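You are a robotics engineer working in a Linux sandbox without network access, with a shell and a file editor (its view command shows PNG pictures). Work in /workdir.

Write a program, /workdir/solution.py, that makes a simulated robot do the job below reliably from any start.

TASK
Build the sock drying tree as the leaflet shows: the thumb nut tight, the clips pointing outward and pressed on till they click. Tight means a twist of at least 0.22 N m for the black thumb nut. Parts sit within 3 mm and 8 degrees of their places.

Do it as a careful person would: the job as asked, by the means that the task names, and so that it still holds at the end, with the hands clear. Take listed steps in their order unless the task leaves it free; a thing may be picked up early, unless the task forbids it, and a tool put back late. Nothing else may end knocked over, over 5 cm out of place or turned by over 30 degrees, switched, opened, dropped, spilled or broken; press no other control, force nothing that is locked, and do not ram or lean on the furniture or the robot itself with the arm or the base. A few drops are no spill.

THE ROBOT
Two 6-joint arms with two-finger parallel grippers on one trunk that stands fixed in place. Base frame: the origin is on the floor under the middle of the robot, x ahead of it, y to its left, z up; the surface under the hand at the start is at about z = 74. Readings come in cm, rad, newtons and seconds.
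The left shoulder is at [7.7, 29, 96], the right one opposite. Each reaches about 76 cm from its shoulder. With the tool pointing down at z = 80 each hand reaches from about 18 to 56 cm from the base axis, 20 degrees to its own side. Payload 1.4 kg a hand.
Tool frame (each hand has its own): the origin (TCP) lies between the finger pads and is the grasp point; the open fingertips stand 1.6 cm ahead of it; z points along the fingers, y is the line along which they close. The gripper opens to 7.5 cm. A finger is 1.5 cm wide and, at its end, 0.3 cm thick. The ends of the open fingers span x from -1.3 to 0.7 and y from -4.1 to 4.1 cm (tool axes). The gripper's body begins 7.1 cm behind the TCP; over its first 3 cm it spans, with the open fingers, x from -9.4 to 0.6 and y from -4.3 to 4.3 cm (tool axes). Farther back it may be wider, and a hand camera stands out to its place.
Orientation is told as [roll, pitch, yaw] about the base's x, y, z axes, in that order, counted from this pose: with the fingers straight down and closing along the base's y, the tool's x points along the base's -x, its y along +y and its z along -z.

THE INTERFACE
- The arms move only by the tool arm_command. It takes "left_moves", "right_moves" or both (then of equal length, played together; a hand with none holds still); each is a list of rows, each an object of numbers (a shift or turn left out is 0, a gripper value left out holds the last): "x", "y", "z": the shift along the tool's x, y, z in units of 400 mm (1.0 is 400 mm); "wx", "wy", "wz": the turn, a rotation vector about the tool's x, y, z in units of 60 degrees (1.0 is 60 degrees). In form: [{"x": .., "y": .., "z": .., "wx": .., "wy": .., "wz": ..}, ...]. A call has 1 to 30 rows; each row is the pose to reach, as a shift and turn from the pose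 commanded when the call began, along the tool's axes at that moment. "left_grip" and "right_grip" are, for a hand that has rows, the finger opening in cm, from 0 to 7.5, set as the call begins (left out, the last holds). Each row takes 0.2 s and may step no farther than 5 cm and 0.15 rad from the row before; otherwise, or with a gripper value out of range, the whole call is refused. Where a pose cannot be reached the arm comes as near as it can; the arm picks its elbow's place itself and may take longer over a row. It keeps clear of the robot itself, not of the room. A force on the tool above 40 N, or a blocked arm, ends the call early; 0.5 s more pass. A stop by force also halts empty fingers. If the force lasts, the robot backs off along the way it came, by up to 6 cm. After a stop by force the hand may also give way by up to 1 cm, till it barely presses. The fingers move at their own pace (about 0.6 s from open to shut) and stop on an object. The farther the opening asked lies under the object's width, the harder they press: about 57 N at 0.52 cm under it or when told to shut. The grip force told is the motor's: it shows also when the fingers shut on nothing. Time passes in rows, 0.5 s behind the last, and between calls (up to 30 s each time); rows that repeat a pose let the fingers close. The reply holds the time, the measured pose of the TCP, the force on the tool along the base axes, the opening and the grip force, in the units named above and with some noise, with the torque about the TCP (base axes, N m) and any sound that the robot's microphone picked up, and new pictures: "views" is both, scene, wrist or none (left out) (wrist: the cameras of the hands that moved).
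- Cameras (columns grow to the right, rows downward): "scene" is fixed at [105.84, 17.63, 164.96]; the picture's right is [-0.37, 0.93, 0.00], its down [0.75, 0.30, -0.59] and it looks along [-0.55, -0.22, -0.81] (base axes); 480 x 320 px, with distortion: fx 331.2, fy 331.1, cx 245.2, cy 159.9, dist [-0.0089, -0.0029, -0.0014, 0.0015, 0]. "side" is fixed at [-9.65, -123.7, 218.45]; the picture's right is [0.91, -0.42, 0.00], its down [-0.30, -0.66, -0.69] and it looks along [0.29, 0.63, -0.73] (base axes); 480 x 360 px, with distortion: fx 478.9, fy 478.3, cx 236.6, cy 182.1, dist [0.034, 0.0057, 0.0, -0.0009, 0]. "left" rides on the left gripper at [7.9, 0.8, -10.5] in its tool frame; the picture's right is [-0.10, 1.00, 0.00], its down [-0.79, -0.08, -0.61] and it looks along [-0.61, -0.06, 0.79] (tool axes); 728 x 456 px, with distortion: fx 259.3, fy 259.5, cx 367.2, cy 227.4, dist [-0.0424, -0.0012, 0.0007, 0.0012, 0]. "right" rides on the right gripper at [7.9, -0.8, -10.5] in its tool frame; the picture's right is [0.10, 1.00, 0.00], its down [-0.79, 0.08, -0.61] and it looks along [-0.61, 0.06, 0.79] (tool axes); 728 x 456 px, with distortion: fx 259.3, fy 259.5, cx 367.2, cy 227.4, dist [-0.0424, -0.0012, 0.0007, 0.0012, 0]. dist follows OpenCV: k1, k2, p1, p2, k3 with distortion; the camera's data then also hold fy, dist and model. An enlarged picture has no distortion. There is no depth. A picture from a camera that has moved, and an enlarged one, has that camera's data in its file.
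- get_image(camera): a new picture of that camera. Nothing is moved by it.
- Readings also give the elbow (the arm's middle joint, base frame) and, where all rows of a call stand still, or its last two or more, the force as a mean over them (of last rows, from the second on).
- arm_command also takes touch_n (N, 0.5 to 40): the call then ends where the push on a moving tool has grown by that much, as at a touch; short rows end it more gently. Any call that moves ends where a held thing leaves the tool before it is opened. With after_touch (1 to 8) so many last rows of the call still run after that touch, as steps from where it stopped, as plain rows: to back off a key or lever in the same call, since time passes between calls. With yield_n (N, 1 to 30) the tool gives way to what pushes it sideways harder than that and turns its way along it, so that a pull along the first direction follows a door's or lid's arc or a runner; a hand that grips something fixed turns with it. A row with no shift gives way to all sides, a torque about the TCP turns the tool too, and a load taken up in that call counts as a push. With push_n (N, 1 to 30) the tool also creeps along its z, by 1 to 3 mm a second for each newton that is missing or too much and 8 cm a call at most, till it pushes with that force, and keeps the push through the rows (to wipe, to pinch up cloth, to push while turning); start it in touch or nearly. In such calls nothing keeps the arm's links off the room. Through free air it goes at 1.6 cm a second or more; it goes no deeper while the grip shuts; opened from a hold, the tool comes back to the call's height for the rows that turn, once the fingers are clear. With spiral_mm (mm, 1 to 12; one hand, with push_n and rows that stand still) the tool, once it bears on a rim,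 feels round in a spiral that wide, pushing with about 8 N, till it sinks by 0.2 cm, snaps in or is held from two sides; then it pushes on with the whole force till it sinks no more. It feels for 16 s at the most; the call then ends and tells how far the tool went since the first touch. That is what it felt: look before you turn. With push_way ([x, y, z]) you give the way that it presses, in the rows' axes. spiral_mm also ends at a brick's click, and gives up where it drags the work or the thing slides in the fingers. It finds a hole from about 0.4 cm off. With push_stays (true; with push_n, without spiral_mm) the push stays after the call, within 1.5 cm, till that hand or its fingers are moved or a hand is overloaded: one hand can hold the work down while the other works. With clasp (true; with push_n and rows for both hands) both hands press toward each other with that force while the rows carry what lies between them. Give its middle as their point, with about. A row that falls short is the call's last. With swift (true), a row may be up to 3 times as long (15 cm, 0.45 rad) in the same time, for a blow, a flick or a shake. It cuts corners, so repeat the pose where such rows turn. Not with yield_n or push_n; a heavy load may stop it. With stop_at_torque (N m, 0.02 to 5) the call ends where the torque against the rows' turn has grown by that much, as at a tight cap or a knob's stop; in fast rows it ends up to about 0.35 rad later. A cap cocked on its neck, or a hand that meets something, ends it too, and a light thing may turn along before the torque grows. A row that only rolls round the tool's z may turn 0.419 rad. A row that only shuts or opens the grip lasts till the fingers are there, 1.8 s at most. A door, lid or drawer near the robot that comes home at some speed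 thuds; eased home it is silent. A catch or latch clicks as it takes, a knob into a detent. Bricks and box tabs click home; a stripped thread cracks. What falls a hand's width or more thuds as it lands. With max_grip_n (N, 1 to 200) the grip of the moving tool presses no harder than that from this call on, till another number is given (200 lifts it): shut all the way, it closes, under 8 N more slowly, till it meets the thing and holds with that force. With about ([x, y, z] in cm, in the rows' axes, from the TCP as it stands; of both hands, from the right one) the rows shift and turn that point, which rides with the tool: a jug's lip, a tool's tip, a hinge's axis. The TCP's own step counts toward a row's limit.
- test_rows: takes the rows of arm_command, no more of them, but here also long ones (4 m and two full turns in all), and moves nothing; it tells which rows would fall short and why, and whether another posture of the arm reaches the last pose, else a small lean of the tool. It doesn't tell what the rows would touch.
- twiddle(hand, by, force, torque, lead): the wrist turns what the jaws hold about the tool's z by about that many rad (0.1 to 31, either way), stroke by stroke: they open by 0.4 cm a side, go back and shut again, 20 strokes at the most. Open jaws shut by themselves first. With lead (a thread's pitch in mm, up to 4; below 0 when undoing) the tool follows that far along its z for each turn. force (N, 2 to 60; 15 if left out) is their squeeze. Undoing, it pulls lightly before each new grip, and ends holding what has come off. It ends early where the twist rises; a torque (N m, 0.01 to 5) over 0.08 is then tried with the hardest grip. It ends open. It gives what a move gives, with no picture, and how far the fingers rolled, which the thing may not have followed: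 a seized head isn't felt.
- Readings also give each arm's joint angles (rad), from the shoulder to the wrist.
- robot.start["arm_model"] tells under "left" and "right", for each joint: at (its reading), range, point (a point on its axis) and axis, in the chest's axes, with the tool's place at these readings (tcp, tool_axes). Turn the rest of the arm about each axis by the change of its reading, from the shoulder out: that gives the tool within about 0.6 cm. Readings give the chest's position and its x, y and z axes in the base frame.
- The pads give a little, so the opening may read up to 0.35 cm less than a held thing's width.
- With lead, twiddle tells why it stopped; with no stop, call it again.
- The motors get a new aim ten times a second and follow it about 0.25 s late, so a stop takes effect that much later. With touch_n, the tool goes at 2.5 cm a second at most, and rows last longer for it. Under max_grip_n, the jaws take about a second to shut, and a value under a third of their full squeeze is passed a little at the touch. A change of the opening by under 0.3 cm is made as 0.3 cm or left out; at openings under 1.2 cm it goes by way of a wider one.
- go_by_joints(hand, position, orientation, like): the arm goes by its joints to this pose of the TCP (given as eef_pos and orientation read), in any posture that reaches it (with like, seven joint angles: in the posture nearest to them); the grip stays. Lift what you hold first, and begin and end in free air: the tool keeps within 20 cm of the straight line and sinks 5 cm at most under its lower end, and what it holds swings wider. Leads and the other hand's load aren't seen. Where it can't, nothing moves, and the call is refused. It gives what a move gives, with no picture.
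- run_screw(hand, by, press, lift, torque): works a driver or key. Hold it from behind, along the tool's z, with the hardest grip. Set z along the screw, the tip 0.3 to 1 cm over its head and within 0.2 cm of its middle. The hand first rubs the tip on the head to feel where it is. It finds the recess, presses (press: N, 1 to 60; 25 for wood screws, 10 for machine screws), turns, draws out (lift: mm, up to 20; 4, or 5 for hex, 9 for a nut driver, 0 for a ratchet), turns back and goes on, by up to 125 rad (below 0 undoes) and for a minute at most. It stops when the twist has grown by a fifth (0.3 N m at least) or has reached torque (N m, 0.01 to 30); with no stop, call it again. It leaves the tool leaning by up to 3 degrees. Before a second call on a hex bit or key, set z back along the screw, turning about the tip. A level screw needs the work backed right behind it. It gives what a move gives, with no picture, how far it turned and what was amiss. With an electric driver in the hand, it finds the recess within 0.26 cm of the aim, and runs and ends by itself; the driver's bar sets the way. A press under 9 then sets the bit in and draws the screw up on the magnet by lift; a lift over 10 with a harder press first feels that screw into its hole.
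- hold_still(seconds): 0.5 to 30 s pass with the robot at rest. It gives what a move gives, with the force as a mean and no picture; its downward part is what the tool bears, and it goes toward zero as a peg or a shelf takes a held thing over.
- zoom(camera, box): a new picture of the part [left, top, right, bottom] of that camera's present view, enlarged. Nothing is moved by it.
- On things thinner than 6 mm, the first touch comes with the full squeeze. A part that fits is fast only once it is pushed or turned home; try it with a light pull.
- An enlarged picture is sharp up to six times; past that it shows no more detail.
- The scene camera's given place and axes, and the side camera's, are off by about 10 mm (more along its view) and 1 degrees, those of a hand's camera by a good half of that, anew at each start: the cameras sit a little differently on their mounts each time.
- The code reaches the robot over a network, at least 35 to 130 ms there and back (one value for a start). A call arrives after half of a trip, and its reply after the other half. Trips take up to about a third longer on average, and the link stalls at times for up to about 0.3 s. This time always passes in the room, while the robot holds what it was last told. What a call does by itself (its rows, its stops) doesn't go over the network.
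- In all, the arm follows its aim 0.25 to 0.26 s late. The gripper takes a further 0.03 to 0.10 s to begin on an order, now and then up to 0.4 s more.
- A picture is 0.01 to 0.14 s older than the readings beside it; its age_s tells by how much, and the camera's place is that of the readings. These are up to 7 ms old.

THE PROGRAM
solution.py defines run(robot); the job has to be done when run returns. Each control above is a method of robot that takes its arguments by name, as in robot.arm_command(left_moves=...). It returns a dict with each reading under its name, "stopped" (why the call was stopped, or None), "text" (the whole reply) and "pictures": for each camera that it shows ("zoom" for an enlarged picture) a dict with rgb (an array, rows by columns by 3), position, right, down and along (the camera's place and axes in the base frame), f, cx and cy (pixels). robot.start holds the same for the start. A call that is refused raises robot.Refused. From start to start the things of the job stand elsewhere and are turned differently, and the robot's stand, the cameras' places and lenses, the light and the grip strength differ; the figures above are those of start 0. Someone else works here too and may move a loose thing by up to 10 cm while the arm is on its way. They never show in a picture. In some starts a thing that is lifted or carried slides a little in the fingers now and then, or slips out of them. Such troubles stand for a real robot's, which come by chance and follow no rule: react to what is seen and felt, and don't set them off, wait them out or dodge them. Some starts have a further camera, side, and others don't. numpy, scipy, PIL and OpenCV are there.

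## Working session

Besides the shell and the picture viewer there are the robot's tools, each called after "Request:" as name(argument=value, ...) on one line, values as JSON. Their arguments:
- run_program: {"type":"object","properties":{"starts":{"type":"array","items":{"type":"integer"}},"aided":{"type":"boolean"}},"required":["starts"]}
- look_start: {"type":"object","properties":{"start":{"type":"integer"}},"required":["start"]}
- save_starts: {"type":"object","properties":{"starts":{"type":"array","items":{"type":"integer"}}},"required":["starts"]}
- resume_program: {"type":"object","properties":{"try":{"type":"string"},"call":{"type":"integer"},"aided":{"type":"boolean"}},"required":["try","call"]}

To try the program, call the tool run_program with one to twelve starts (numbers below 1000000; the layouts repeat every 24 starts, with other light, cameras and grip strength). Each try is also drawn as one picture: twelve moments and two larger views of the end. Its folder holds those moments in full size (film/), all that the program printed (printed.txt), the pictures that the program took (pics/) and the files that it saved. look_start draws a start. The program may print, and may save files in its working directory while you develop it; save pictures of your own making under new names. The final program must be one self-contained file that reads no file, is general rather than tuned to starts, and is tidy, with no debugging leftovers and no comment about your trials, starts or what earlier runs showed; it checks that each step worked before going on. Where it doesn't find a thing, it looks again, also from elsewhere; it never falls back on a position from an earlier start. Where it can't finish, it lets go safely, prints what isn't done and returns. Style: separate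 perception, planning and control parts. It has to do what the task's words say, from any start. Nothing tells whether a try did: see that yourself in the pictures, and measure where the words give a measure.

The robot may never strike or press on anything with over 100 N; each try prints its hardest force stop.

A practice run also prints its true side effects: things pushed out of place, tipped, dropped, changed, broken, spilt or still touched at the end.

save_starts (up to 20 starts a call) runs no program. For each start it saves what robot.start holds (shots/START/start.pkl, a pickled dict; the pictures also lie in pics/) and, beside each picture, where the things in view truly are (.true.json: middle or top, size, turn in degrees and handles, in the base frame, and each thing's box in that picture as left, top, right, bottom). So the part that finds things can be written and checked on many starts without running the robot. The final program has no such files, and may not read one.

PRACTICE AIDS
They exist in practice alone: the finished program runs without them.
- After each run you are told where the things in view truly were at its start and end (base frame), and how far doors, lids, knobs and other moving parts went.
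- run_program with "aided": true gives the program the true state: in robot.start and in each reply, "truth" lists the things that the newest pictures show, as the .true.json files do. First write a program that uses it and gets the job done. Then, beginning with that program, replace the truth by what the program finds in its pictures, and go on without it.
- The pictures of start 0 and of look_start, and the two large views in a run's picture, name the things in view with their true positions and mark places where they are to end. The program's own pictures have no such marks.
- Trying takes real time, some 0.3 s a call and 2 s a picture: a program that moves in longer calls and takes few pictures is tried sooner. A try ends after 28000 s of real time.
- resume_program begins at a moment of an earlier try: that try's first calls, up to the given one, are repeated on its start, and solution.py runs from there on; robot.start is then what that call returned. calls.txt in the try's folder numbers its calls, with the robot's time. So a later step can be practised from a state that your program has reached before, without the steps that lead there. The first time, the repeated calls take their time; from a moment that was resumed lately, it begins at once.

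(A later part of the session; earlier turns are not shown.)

```bash
cd /workdir && cp -r src src_ctx11 && cat build.py && ./build.py final && wc -l solution.py && sed -n 1,560p solution.py
```

```text
#!/usr/bin/env python3
import sys,glob,re
final='final' in sys.argv
text=''.join(open(f).read() for f in sorted(glob.glob('/workdir/src/*.py')))
if final:
    text=''.join(l for l in text.splitlines(True) if not l.rstrip().endswith('# dev'))
else:
    text=text.replace('import itertools\n','import itertools\nimport sys; sys.path.insert(0,"/workdir/dev")\nfrom devtools import DEV; DEV.G=globals()\n',1)
open('/workdir/solution.py','w').write(text)
if not final: open('/workdir/dev/sol.py','w').write(text)
compile(text,'solution.py','exec')
2524 solution.py
"""Builds the sock drying tree: drip collar, hub, six arms, clamp collar, thumb nut, six clips.

Lengths are in cm, angles in rad, poses are 4 x 4 matrices in the base frame.
"""
import itertools
import math
from dataclasses import dataclass, replace
from functools import cached_property, lru_cache, partial

import cv2
import numpy as np
from scipy.ndimage import gaussian_filter1d, uniform_filter1d
from scipy.sparse.csgraph import dijkstra
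from scipy.spatial import ConvexHull
from scipy.spatial.transform import Rotation

# ======================================================================================
# Geometry
# ======================================================================================

DEG = math.pi / 180
UP = np.array([0.0, 0.0, 1.0])
TABLE = 74.0
FINGERS_DOWN = np.diag([-1.0, 1.0, -1.0, 1.0])


def pose(position=(0, 0, 0), turn=(0, 0, 0)):
    """A pose from a position and a rotation vector."""
    T = np.eye(4)
    T[:3, :3] = cv2.Rodrigues(np.array(turn, float))[0]
    T[:3, 3] = position
    return T


def upright(position, yaw=0.0):
    return pose(position, (0, 0, yaw))


def tool_pose(position, yaw=0.0, pitch=0.0, roll=0.0):
    """The fingers point down, and with a positive pitch also along the heading `yaw`."""
    return upright(position, yaw) @ pose(turn=(roll, 0, 0)) @ pose(turn=(0, -pitch, 0)) @ FINGERS_DOWN


def inverse(T):
    out = np.eye(4)
    out[:3, :3] = T[:3, :3].T
    out[:3, 3] = -T[:3, :3].T @ T[:3, 3]
    return out


def apply(T, points):
    return np.asarray(points, float) @ T[:3, :3].T + T[:3, 3]


def shifted(T, shift):
    out = T.copy()
    out[..., :3, 3] += shift
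    return out


def turn_of(T):
    return Rotation.from_matrix(T[:3, :3]).as_rotvec()


def between(A, B):
    """Shift and turn, along the parent's axes, that lead from pose A to pose B."""
    return np.r_[B[:3, 3] - A[:3, 3], turn_of(B[:3, :3] @ A[:3, :3].T)]


def nudged(T, step):
    """The pose after a shift and a turn about its own origin, along the parent's axes."""
    out = pose(T[:3, 3] + step[:3], step[3:])
    out[:3, :3] = out[:3, :3] @ T[:3, :3]
    return out


def turned_about(T, point, turn):
    """The pose after a turn, along the parent's axes, about a point given in its own frame."""
    out = nudged(T, np.r_[0, 0, 0, turn])
    return shifted(out, apply(T, point) - apply(out, point))


def lever(arm):
    """Maps the shift and turn of a rigid body at one point to those at a point so far away."""
    return np.block([[np.eye(3), np.cross(np.eye(3), arm).T], [np.zeros((3, 3)), np.eye(3)]])


def spread_of(T, shifts, turns):
    """Covariance of a pose whose standard deviations are given along the axes of T."""
    axes = np.kron(np.eye(2), T[:3, :3])
    return axes @ np.diag(np.r_[shifts, turns] ** 2) @ axes.T


def yaw_of(T):
    return math.atan2(T[1, 0] - T[0, 1], T[0, 0] + T[1, 1])


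def tilt_of(T):
    return math.acos(min(1.0, max(-1.0, T[2, 2])))


def wrap(angle, period=2 * math.pi):
    return (angle + period / 2) % period - period / 2


def heading(angle):
    return np.array([math.cos(angle), math.sin(angle), 0.0])


def norm(v):
    return float(np.linalg.norm(v))


def apart(a, b):
    """Level distance of two points."""
    return math.hypot(a[0] - b[0], a[1] - b[1])


class Shape:
    """The edges that a camera sees of a thing, and the solids that hide what is behind them."""

    def __init__(self, colour, spacing, coloured_up_to=math.inf, roughness=0.04):
        self.colour, self.spacing, self.coloured_up_to, self.roughness = colour, spacing, coloured_up_to, roughness
        self.points, self.tangents = np.zeros((0, 3)), np.zeros((0, 3))
        self.flanks = np.zeros((0, 4))      # x, y, z, radius: where round faces show an outline
        self.rims = []                      # share of the points, half height of the straight face, rounding
        self.cylinders = []                 # x, y, radius, bottom, top
        self.hulls = []                     # face equations of convex solids
        self.corners = []                   # corner points of every solid

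    def _add(self, points, tangents):
        self.points = np.vstack([self.points, points])
        self.tangents = np.vstack([self.tangents, tangents])

    def _shares(self, length, least=1):
        count = max(least, round(length / self.spacing))
        return (np.arange(count) + 0.5) / count

    def line(self, a, b):
        span = np.subtract(b, a)
        shares = self._shares(norm(span))
        self._add(np.array(a) + shares[:, None] * span, np.tile(span / norm(span), (len(shares), 1)))

    def path(self, corners, closed=False):
        for k in range(0 if closed else 1, len(corners)):
            self.line(corners[k - 1], corners[k])

    def ring(self, radius, z, at=(0, 0), gap=0.0):
        """A level circle, left open by `gap` to both sides of the x axis."""
        angle = gap + 2 * (math.pi - gap) * self._shares(2 * (math.pi - gap) * radius, 10)
        c, s, zero = np.cos(angle), np.sin(angle), np.zeros_like(angle)
        self._add(np.c_[at[0] + radius * c, at[1] + radius * s, z + zero], np.c_[-s, c, zero])

    def cylinder(self, radius, z0, z1, at=(0, 0)):
        self.cylinders.append((*at, radius, z0, z1))
        self.corners.append(np.array([radius * heading(k * 10 * DEG) + (*at, z) for k in range(36) for z in (z0, z1)]))

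    def rod(self, radius, z0, z1, at=(0, 0)):
        """A cylinder whose flanks count as edges."""
        self.flanks = np.vstack([self.flanks, [(*at, z0 + s * (z1 - z0), radius) for s in self._shares(z1 - z0)]])
        self.cylinder(radius, z0, z1, at)

    def rounded_disc(self, radius, z0, z1, rounding):
        """A disc that shows no edge but its outline."""
        first = len(self.points)
        self.ring(radius, (z0 + z1) / 2)
        self.rims.append((slice(first, len(self.points)), (z1 - z0) / 2 - rounding, rounding))
        self.rod(radius, z0 + rounding, z1 - rounding)
        self.cylinder(radius - 0.35 * rounding, z0 + 0.28 * rounding, z1 - 0.28 * rounding)

    def hull(self, corners):
        self.hulls.append(np.unique(ConvexHull(corners).equations.round(6), axis=0))
        self.corners.append(np.array(corners, float))

    def prism(self, outline, z0, z1):
        self.hull([(x, y, z) for x, y, *_ in outline for z in (z0, z1)])

    @cached_property
    def bounds(self):
        """Middle and radius of a ball round the shape."""
        corners = np.vstack(self.corners)
        middle = (corners.min(0) + corners.max(0)) / 2
        return middle, np.linalg.norm(corners - middle, axis=1).max()

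    def edges(self, eye):
        """Points and tangents of all edges and outlines for a camera at `eye`."""
        points = self.points.copy()
        for share, half, rounding in self.rims:
            outward, sight = np.cross(self.tangents[share], UP), eye - points[share]
            slope = np.arctan2(-(sight * outward).sum(1), sight[:, 2])[:, None]
            points[share] += rounding * (np.cos(slope) - 1) * outward + (half * np.sign(slope) + rounding * np.sin(slope)) * UP
        x, y, z, radius = self.flanks.T
        towards = np.arctan2(eye[1] - y, eye[0] - x)
        spread = np.arccos(np.minimum(radius / (np.hypot(eye[0] - x, eye[1] - y) + 1e-9), 1))
        outlines = [np.c_[x + radius * np.cos(a), y + radius * np.sin(a), z] for a in (towards + spread, towards - spread)]
        return np.vstack([points, *outlines]), np.vstack([self.tangents, np.tile(UP, (2 * len(x), 1))])

    def hides(self, eye, targets, grow):
        """Which of the targets lie in or behind the solids, these grown by a margin."""
        rays = targets - eye
        rays = np.where(np.abs(rays) < 1e-9, 1e-9, rays)
        hidden = np.zeros(len(rays), bool)
        for x, y, radius, z0, z1 in self.cylinders:
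            offset = eye[:2] - (x, y)
            a, b = (rays[:, :2] ** 2).sum(1), rays[:, :2] @ offset
            square = b * b - a * (offset @ offset - (radius + grow) ** 2)
            root = np.sqrt(np.maximum(square, 0))
            t0, t1 = (z0 - grow - eye[2]) / rays[:, 2], (z1 + grow - eye[2]) / rays[:, 2]
            enter = np.maximum((-b - root) / a, np.minimum(t0, t1))
            leave = np.minimum((-b + root) / a, np.maximum(t0, t1))
            hidden |= (square > 0) & (enter < leave) & (leave > 0) & (enter < 1)
        for faces in self.hulls:
            rate = rays @ faces[:, :3].T
            t = -(faces[:, :3] @ eye + faces[:, 3] - grow) / np.where(rate == 0, 1e-12, rate)
            enter, leave = np.where(rate < 0, t, -np.inf).max(1), np.where(rate >= 0, t, np.inf).min(1)
            hidden |= (enter < leave) & (leave > 0) & (enter < 1)
        return hidden


def hexagon(across_flats, z):
    return [across_flats / math.sqrt(3) * heading((30 + 60 * k) * DEG) + z * UP for k in range(6)]


def block(place, z0, z1, radius=0.0, half_length=0.0, half_width=0.0):
    """An obstacle: a rectangle with rounded corners, drawn out along the z axis of its place."""
    return np.r_[inverse(place @ pose((0, 0, (z0 + z1) / 2)))[:3].ravel(), half_length, half_width, radius, (z1 - z0) / 2]


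def distances(points, blocks):
    """Signed distance of each point from each block."""
    blocks = np.asarray(blocks, np.float32)
    points = np.concatenate([points, np.ones_like(points[..., :1])], -1).astype(np.float32)
    x, y, z = (np.abs(points @ blocks[:, k:k + 4].T) for k in (0, 4, 8))
    x, y, z = x - blocks[:, 12], y - blocks[:, 13], z - blocks[:, 15]
    flat = np.sqrt(np.maximum(x, 0) ** 2 + np.maximum(y, 0) ** 2) + np.minimum(np.maximum(x, y), 0) - blocks[:, 14]
    return np.sqrt(np.maximum(flat, 0) ** 2 + np.maximum(z, 0) ** 2) + np.minimum(np.maximum(flat, z), 0)


# ======================================================================================
# The parts of the kit. Each has its origin at the foot of its bore, with z up.
# ======================================================================================

BASE_TOP, POST_TOP, HEX_TOP, STUD_TOP = 1.8, 12.0, 16.0, 18.2       # on the stand
DISC_TOP, PIN_RADIUS, PIN_TOP, SLEEVE_TOP = 0.6, 1.9, 1.89, 4.2     # on the hub
ARM_HEIGHT, PEG_AT, LEDGE_TOP, PEG_TOP = 1.4, 8.51, 0.436, 1.378    # on an arm
CLAMP_FOOT, CLAMP_TOP = DISC_TOP + ARM_HEIGHT, 2.4                  # on the hub, on itself
CLIP_TOP, WIRE_AT = 1.157, 2.4                                      # on a clip
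THREAD, PITCH = 0.56, 0.1                                           # how far the nut is screwed, in all and in a turn
LEAFLET_WIDTH, LEAFLET_HEIGHT, LEAFLET_LEAN = 42.0, 32.0, 27 * DEG


def stand_shape():
    shape = Shape("grey", 0.3, coloured_up_to=BASE_TOP - 0.01)
    shape.rounded_disc(8.0, 0, BASE_TOP, 0.3)
    shape.spacing = 0.2
    shape.rod(0.785, BASE_TOP, POST_TOP)
    shape.ring(0.785, BASE_TOP + 0.03)
    shape.ring(0.785, POST_TOP)
    shape.cylinder(0.55, POST_TOP, HEX_TOP)
    shape.rod(0.29, HEX_TOP + 0.1, STUD_TOP - 0.15)
    shape.ring(0.18, STUD_TOP)
    return shape


def drip_shape():
    shape = Shape("white", 0.3)
    section = ((6.15, 1.22), (5.885, 1.22), (5.88, 0.0), (5.59, 0.42))
    for radius, z in section:
        shape.ring(radius, z)
    for k in range(20):
        shape.hull([r * heading(a * 18 * DEG) + z * UP for a in (k, k + 1) for r, z in section])
    shape.cylinder(5.88, 0, 0.42)
    shape.spacing = 0.2
    shape.rod(1.49, 0.42, 3.0)
    for radius, z in ((1.49, 3.0), (0.835, 3.0), (1.49, 0.42)):
        shape.ring(radius, z)
    return shape


def hub_shape():
    shape = Shape("yellow", 0.3)
    shape.ring(6.6, 0.49)
    shape.ring(6.6, 0.05)
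    shape.rod(6.6, 0.05, 0.49)
    shape.cylinder(6.3, 0, DISC_TOP)
    shape.rod(1.0, DISC_TOP, SLEEVE_TOP - 0.11)
    shape.ring(1.0, SLEEVE_TOP - 0.11)
    shape.path(hexagon(1.05, SLEEVE_TOP), closed=True)
    wedge = ((2.785, -0.805, 0), (3.607, -1.293, 0), (3.607, 1.293, 0), (2.785, 0.805, 0))
    for k in range(6):
        outline = apply(upright((0, 0, 0), (30 + 60 * k) * DEG), wedge)
        shape.path(outline + 1.56 * UP, closed=True)
        shape.path(outline + DISC_TOP * UP, closed=True)
        shape.prism(outline, DISC_TOP, 1.56)
        pin = PIN_RADIUS * heading(60 * k * DEG)[:2]
        shape.ring(0.2, PIN_TOP, pin)
        shape.cylinder(0.2, DISC_TOP, PIN_TOP, pin)
    return shape


def arm_shape():
    shape = Shape("green", 0.12)
    half, end = 0.58, 9.29
    top = ((0.5, 1.35), (3.0, 1.357), (4.4, 1.331), (5.8, 1.202), (7.58, 1.047))
    shape.ring(0.71, 1.343, gap=0.95)
    shape.ring(0.71, 0, gap=0.95)
    shape.ring(0.338, 1.31)
    shape.rod(0.71, 0, 1.31)
    step = (top[-1], (top[-1][0], LEDGE_TOP), (end, LEDGE_TOP), (end, 0))
    for y in (half, -half):
        shape.path([(x, y, z) for x, z in top + step[1:] + ((0.5, 0),)])
    for x, z in step:
        shape.line((x, half, z), (x, -half, z))
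    for near, far in zip(top, top[1:]):
        shape.hull([(x, y, share * z) for y in (half, -half) for x, z in (near, far) for share in (0, 1)])
    shape.prism([(x, y) for x in (7.5, end) for y in (half, -half)], 0, LEDGE_TOP)
    shape.rod(0.25, LEDGE_TOP, PEG_TOP - 0.08, (PEG_AT, 0))
    shape.ring(0.168, PEG_TOP, (PEG_AT, 0))
    return shape


def clamp_shape():
    shape = Shape("blue", 0.15)
    shape.rod(2.8, 0, 0.39)
    shape.rod(1.5, 0.39, 2.4)
    for radius, z in ((2.8, 0), (2.8, 0.39), (1.5, 0.39), (1.5, 2.4), (1.047, 2.4)):
        shape.ring(radius, z)
    return shape


def nut_shape():
    shape = Shape("dark", 0.1, roughness=0.1)
    shape.ring(1.6, 2.38)
    shape.ring(1.58, 0.05)
    shape.rod(1.665, 0.26, 2.08)
    shape.cylinder(1.58, 0.05, 2.38)
    return shape


def clip_shape():
    shape = Shape("orange", 0.08)
    top = CLIP_TOP
    shape.ring(0.665, 1.14, gap=0.9)
    shape.ring(0.665, 0, gap=0.9)
    shape.ring(0.294, 1.11)
    shape.rod(0.665, 0, 1.11)
    side = [(0.45, 0.594), (3.64, 0.70), (5.03, 0.30)]
    outline = side + [(x, -y) for x, y in reversed(side)]
    for z in (0, top):
        shape.path([(x, y, z) for x, y in outline])
    for x, y in outline[1:-1]:
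        shape.line((x, y, 0), (x, y, top))
    shape.prism(outline, 0, top - 0.01)
    shape.path([(2.2, 0.1, top), (0.674, 0.1, top), (0.674, -0.1, top), (2.2, -0.1, top)])
    for sign in (1, -1):
        shape.path([(2.89, sign * 0.1, top), (3.125, sign * 0.335, top), (3.4, sign * 0.06, top)])
    return shape


@dataclass(eq=False)
class Kind:
    name: str
    shape: Shape
    count: int
    period: float           # the turn after which it looks the same; 0 for a round part
    length: float           # seen from above
    middle: tuple           # of its coloured body
    solids: tuple           # for keeping clear: x from, x to, radius, top

    @property
    def slender(self):
        return self.period > 3

    @property
    def height(self):
        return max(solid[3] for solid in self.solids)

    def blocks(self, place):
        return [block(place @ pose(((x0 + x1) / 2, 0, 0)), 0, top, radius, (x1 - x0) / 2) for x0, x1, radius, top in self.solids]

    def lookalikes(self, place):
        """The place, and those turned from it at which the part has the same outline but other detail."""
        return [place @ upright((0, 0, 0), turn * DEG) for turn in ((0, -12, 12, -24, 24) if 0 < self.period < 3 else (0,))]

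    def tumbles(self, middle, yaw):
        """The ways in which it may have come to lie about a middle after a fall."""
        if self.slender:
            turns = [(roll, pitch, yaw / DEG + flip) for roll in range(0, 360, 45) for pitch in (-12, 0, 12) for flip in (0, 180)]
        else:
            tilts = (12, 25) if self.length > 8 else (25, 90, 123)
            turns = [(0, 0, 0), (180, 0, 0)] + [(0, tilt, way) for tilt in tilts for way in range(0, 360, 30)]
        return [pose(middle, turn) @ pose(-np.array(self.middle)) for turn in Rotation.from_euler("xyz", turns, degrees=True).as_rotvec()]

    @cached_property
    def probes(self):
        """A few points, spread evenly over its edges."""
        points = self.shape.points
        chosen, gap = [0], np.linalg.norm(points - points[0], axis=1)
        while gap.max() > 0.7 and len(chosen) < 60:
            chosen.append(gap.argmax())
            gap = np.minimum(gap, np.linalg.norm(points - points[chosen[-1]], axis=1))
        return points[chosen]


STAND = Kind("stand", stand_shape(), 1, 0, 16.0, (0, 0, 1.2),
             ((0, 0, 8, BASE_TOP), (0, 0, 0.8, POST_TOP), (0, 0, 0.58, HEX_TOP), (0, 0, 0.3, STUD_TOP)))
DRIP = Kind("drip collar", drip_shape(), 1, 0, 12.3, (0, 0, 0.7), ((0, 0, 6.15, 1.22), (0, 0, 1.5, 3.0)))
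HUB = Kind("hub", hub_shape(), 1, 60 * DEG, 13.2, (0, 0, 0.4),
           ((0, 0, 6.6, DISC_TOP), (0, 0, 3.85, 1.56), (0, 0, 2.2, PIN_TOP), (0, 0, 1.0, SLEEVE_TOP)))
ARM = Kind("arm", arm_shape(), 6, 360 * DEG, 10.0, (4.1, 0, 0.7), ((0, 8.7, 0.65, ARM_HEIGHT),))
CLAMP = Kind("clamp collar", clamp_shape(), 1, 0, 5.6, (0, 0, 0.6), ((0, 0, 2.8, 0.4), (0, 0, 1.5, 2.4)))
NUT = Kind("thumb nut", nut_shape(), 1, 0, 3.3, (0, 0, 1.2), ((0, 0, 1.7, 2.4),))
CLIP = Kind("clip", clip_shape(), 6, 360 * DEG, 5.7, (2.1, 0, 0.6), ((0, 4.4, 0.68, 1.2),))
KINDS = (STAND, DRIP, HUB, ARM, CLAMP, NUT, CLIP)
CLIP_ON_ITS_BACK = pose(CLIP_TOP * UP, (math.pi, 0, 0))


def turned_places(height, count):
    return [upright(height * UP, 2 * math.pi * k / count) for k in range(count)]


# For each part: what it goes on, its possible places there, and the heights above such a place at which its bore meets something
MOUNTS = {
    DRIP: (STAND, turned_places(BASE_TOP, 24), [top - BASE_TOP for top in (STUD_TOP, HEX_TOP, POST_TOP)]),
    HUB: (STAND, turned_places(POST_TOP, 6), [STUD_TOP - POST_TOP, HEX_TOP - POST_TOP]),
    ARM: (HUB, [place @ pose((PIN_RADIUS, 0, 0)) for place in turned_places(DISC_TOP, 6)], [PIN_TOP - DISC_TOP]),
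    CLAMP: (HUB, turned_places(CLAMP_FOOT, 24), [STUD_TOP - POST_TOP - CLAMP_FOOT, SLEEVE_TOP - CLAMP_FOOT]),
    NUT: (CLAMP, turned_places(CLAMP_TOP, 24), [STUD_TOP - POST_TOP - CLAMP_FOOT - CLAMP_TOP]),
    CLIP: (ARM, [pose((PEG_AT, 0, LEDGE_TOP))], [PEG_TOP - LEDGE_TOP]),
}


def leaflet_blocks(foot):
    """The board and its easel, from the middle of its lower edge, with x pointing behind it."""
    board = foot @ pose(turn=(0, LEAFLET_LEAN, 0)) @ pose((5, 0, 0))
    return [block(board, 0, LEAFLET_HEIGHT + 1, 0, 5.3, LEAFLET_WIDTH / 2 + 1),
            block(foot @ pose((11, 0, 0)), 0, 8, 0, 7, LEAFLET_WIDTH / 2 + 1)]


# ======================================================================================
# The robot's build: kinematics, and the hand's shape for seeing and for keeping clear
# ======================================================================================

SIDES = {"left": 1, "right": -1}
SHOULDER = np.array([6.0, 30.0, 96.0])
SHOULDER_OFFSET, UPPER_ARM, FOREARM, WRIST, ELBOW_BEND = 2.0, 26.4, 25.22, 7.39, 0.2402
TOOL_OFFSET = np.array([4.4, 0.0, 16.63])
JOINT_LOW = np.array([-2.58, -1.536, 0.42, -1.536, -1.536, -2.059])
JOINT_HIGH = np.array([2.58, 2.059, 3.054, 1.536, 1.536, 2.059])
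JOINT_AXES = ((2, 1), (1, 1), (1, 1), (1, 1), (0, -1), (2, 1))      # axis of the link's frame, sense
STIFFNESS = np.array([80.0, 75.0, 80.0, 14.0, 10.0, 10.0])          # N m a rad
FRICTION_LAG = np.array([3, 8, 6.5, 3.5, 4.5, 5.5]) * 1e-3          # how far a moving joint trails its aim
LINK_WEIGHTS = ((1, (0, 0, 13), 15.0), (2, (0, 0, 12.6), 10.0), (4, (0, 0, 0), 8.5), (6, (-4.4, 0, -9), 7.0))
BODY = [block(pose(), 0, 160, 7), block(pose((5.3, 0, 0)), 83, 89, 0, 12, 46),     # trunk, beam, shoulders
        *(block(pose((6, 30 * side, 0)), 89, 100, 7.5) for side in SIDES.values())]

OPEN, FINGER_FRONT, FINGER_TIP, PAD = 7.5, 0.62, 1.62, 1.1
FINGER_SECTIONS = ((FINGER_TIP, -0.55, 0.3), (0.38, -1.67, 0.505), (-1.06, -2.55, 0.754), (-4.96, -5.75, 2.38),
                   (-7.1, -9.4, 2.8))                               # z, x of the back, thickness


def shoulder(side):
    return SHOULDER * (1, side, 1)


def within_reach(point):
    return min(apart(point, shoulder(side)) for side in SIDES.values()) < 80


def link_frames(q, side):
    """Frames of the six joints and of the tool, for one posture or an array of them."""
    q = np.asarray(q, float) + (0, 0, -ELBOW_BEND, ELBOW_BEND, 0, 0)
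    origins = (shoulder(side), (SHOULDER_OFFSET, 0, 0), UPPER_ARM * UP, FOREARM * UP, WRIST * UP, (0, 0, 0))
    frames, frame = [], np.eye(4)
    for k, (axis, sense) in enumerate(JOINT_AXES):
        step = np.broadcast_to(pose(origins[k]), q.shape[:-1] + (4, 4)).copy()
        i, j, angle = (axis + 1) % 3, (axis + 2) % 3, sense * q[..., k]
        step[..., i, i] = step[..., j, j] = np.cos(angle)
        step[..., j, i], step[..., i, j] = np.sin(angle), -np.sin(angle)
        frame = frame @ step
        frames.append(frame)
    return frames + [frame @ pose(TOOL_OFFSET)]


def forward(q, side):
    return link_frames(q, side)[-1]


def posture(tool, side):
    """Joint angles for one tool pose or an array of them; NaN where the arm is too short."""
    x, z = tool[..., :3, 0], tool[..., :3, 2]
    wrist = tool[..., :3, 3] - tool[..., :3, :3] @ TOOL_OFFSET - shoulder(side)
    swing = np.arctan2(wrist[..., 1], wrist[..., 0])
    out = np.stack([np.cos(swing), np.sin(swing), 0 * swing], -1)
    pitch = np.arctan2((z * out).sum(-1), z[..., 2]) % (2 * math.pi)
    ahead = (wrist * out).sum(-1) - SHOULDER_OFFSET - WRIST * np.sin(pitch)
    above = wrist[..., 2] - WRIST * np.cos(pitch)
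    cosine = (ahead ** 2 + above ** 2 - UPPER_ARM ** 2 - FOREARM ** 2) / (2 * UPPER_ARM * FOREARM)
    bend = np.arccos(np.where(np.abs(cosine) < 1, cosine, np.nan))
    lean = np.arctan2(ahead, above) - np.arctan2(FOREARM * np.sin(bend), UPPER_ARM + FOREARM * np.cos(bend))
    sideways = np.arcsin(np.clip((z * np.cross(UP, out)).sum(-1), -1, 1))
    x_unrolled = out * np.cos(pitch)[..., None] - UP * np.sin(pitch)[..., None]
    roll = np.arctan2((x * np.cross(z, x_unrolled)).sum(-1), (x * x_unrolled).sum(-1))
    return np.stack([swing, lean, bend + ELBOW_BEND, pitch - lean - bend - ELBOW_BEND, sideways, roll], -1)


def jacobian(q, side, point):
    """How a point that rides with the tool shifts and turns with each joint."""
    frames = link_frames(q, side)
    axes = np.array([sense * frame[:3, axis] for frame, (axis, sense) in zip(frames, JOINT_AXES)])
    levers = point - np.array([frame[:3, 3] for frame in frames[:6]])
    return np.vstack([np.cross(axes, levers).T, axes.T])


def weight_torques(q, side):
    frames, torques = link_frames(q, side), np.zeros(6)
    for link, centre, weight in LINK_WEIGHTS:
        torques -= weight / 100 * jacobian(q, side, apply(frames[link], centre))[2] * (np.arange(6) <= link)
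    return torques


@lru_cache(maxsize=32)
def hand_shape(opening):
    shape = Shape("dark", 0.12)
    for sign in (1, -1):
        slices = [[(x, sign * (opening / 2 + y), z) for x in (FINGER_FRONT, back) for y in (thickness, 0)]
                  for z, back, thickness in FINGER_SECTIONS]
        for low, high in zip(slices, slices[1:]):
            shape.hull(low + high)
        shape.path([corners[0] for corners in slices[:4]])
        shape.path([corners[3] for corners in slices[:3]])
        shape.line(*[(FINGER_FRONT, sign * (opening / 2 + y), FINGER_TIP) for y in (0.02, 0.22)])
    shape.prism([(x, y) for x in (-9.4, 0.7) for y in (-6.5, 6.5)], -18, -5.7)
    return shape


@lru_cache(maxsize=32)
def hand_balls(opening, side):
    """Centres and radii of balls that cover the hand and its camera, in the tool frame."""
    balls = []
    z, back, thickness = np.array(FINGER_SECTIONS[::-1]).T
    for level in (FINGER_TIP, 0.7, -0.5, -1.8, -3.1, -4.4, -5.7):
        rear, outer = np.interp(level, z, back), np.interp(level, z, thickness)
        for x in np.linspace(rear, FINGER_FRONT, 2 + int(-rear / 1.5)):
            balls += [(x, sign * (opening / 2 + outer), level, 0.0) for sign in (1, -1)]
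    wide = max(3.2, opening / 2 + 1.3)
    balls += [(x, y, -8.4, 1.8) for x in (-0.6, -3.1, -5.6, -8.1) for y in np.linspace(-wide, wide, 4)]
    balls += [(-4.4, 0, -11.5, 3.8), (-4.4, 0, -16.6, 5.0), (-4.4, 0, -21, 9.5)]
    balls += [(x, 0.5 * side, -12.2, 1.5) for x in (0.5, 2.8, 5.1)]
    balls += [(x, 0.8 * side + y, z, 1.2) for x, z in ((8.05, -10.7), (8.95, -11.9)) for y in (-0.8, 0.8)]
    return np.array(balls)


# ======================================================================================
# Perception: pictures, colours, and the fit of a shape's edges to a picture
# ======================================================================================

TABLE_TINT = np.array([0.6, 0.48, 0.375], np.float32)
COLOURS = {     # hue, saturation and brightness, once the table has been given its tint
    "table": ((12, 38), (0.22, 0.58), (0.2, 9)),
```

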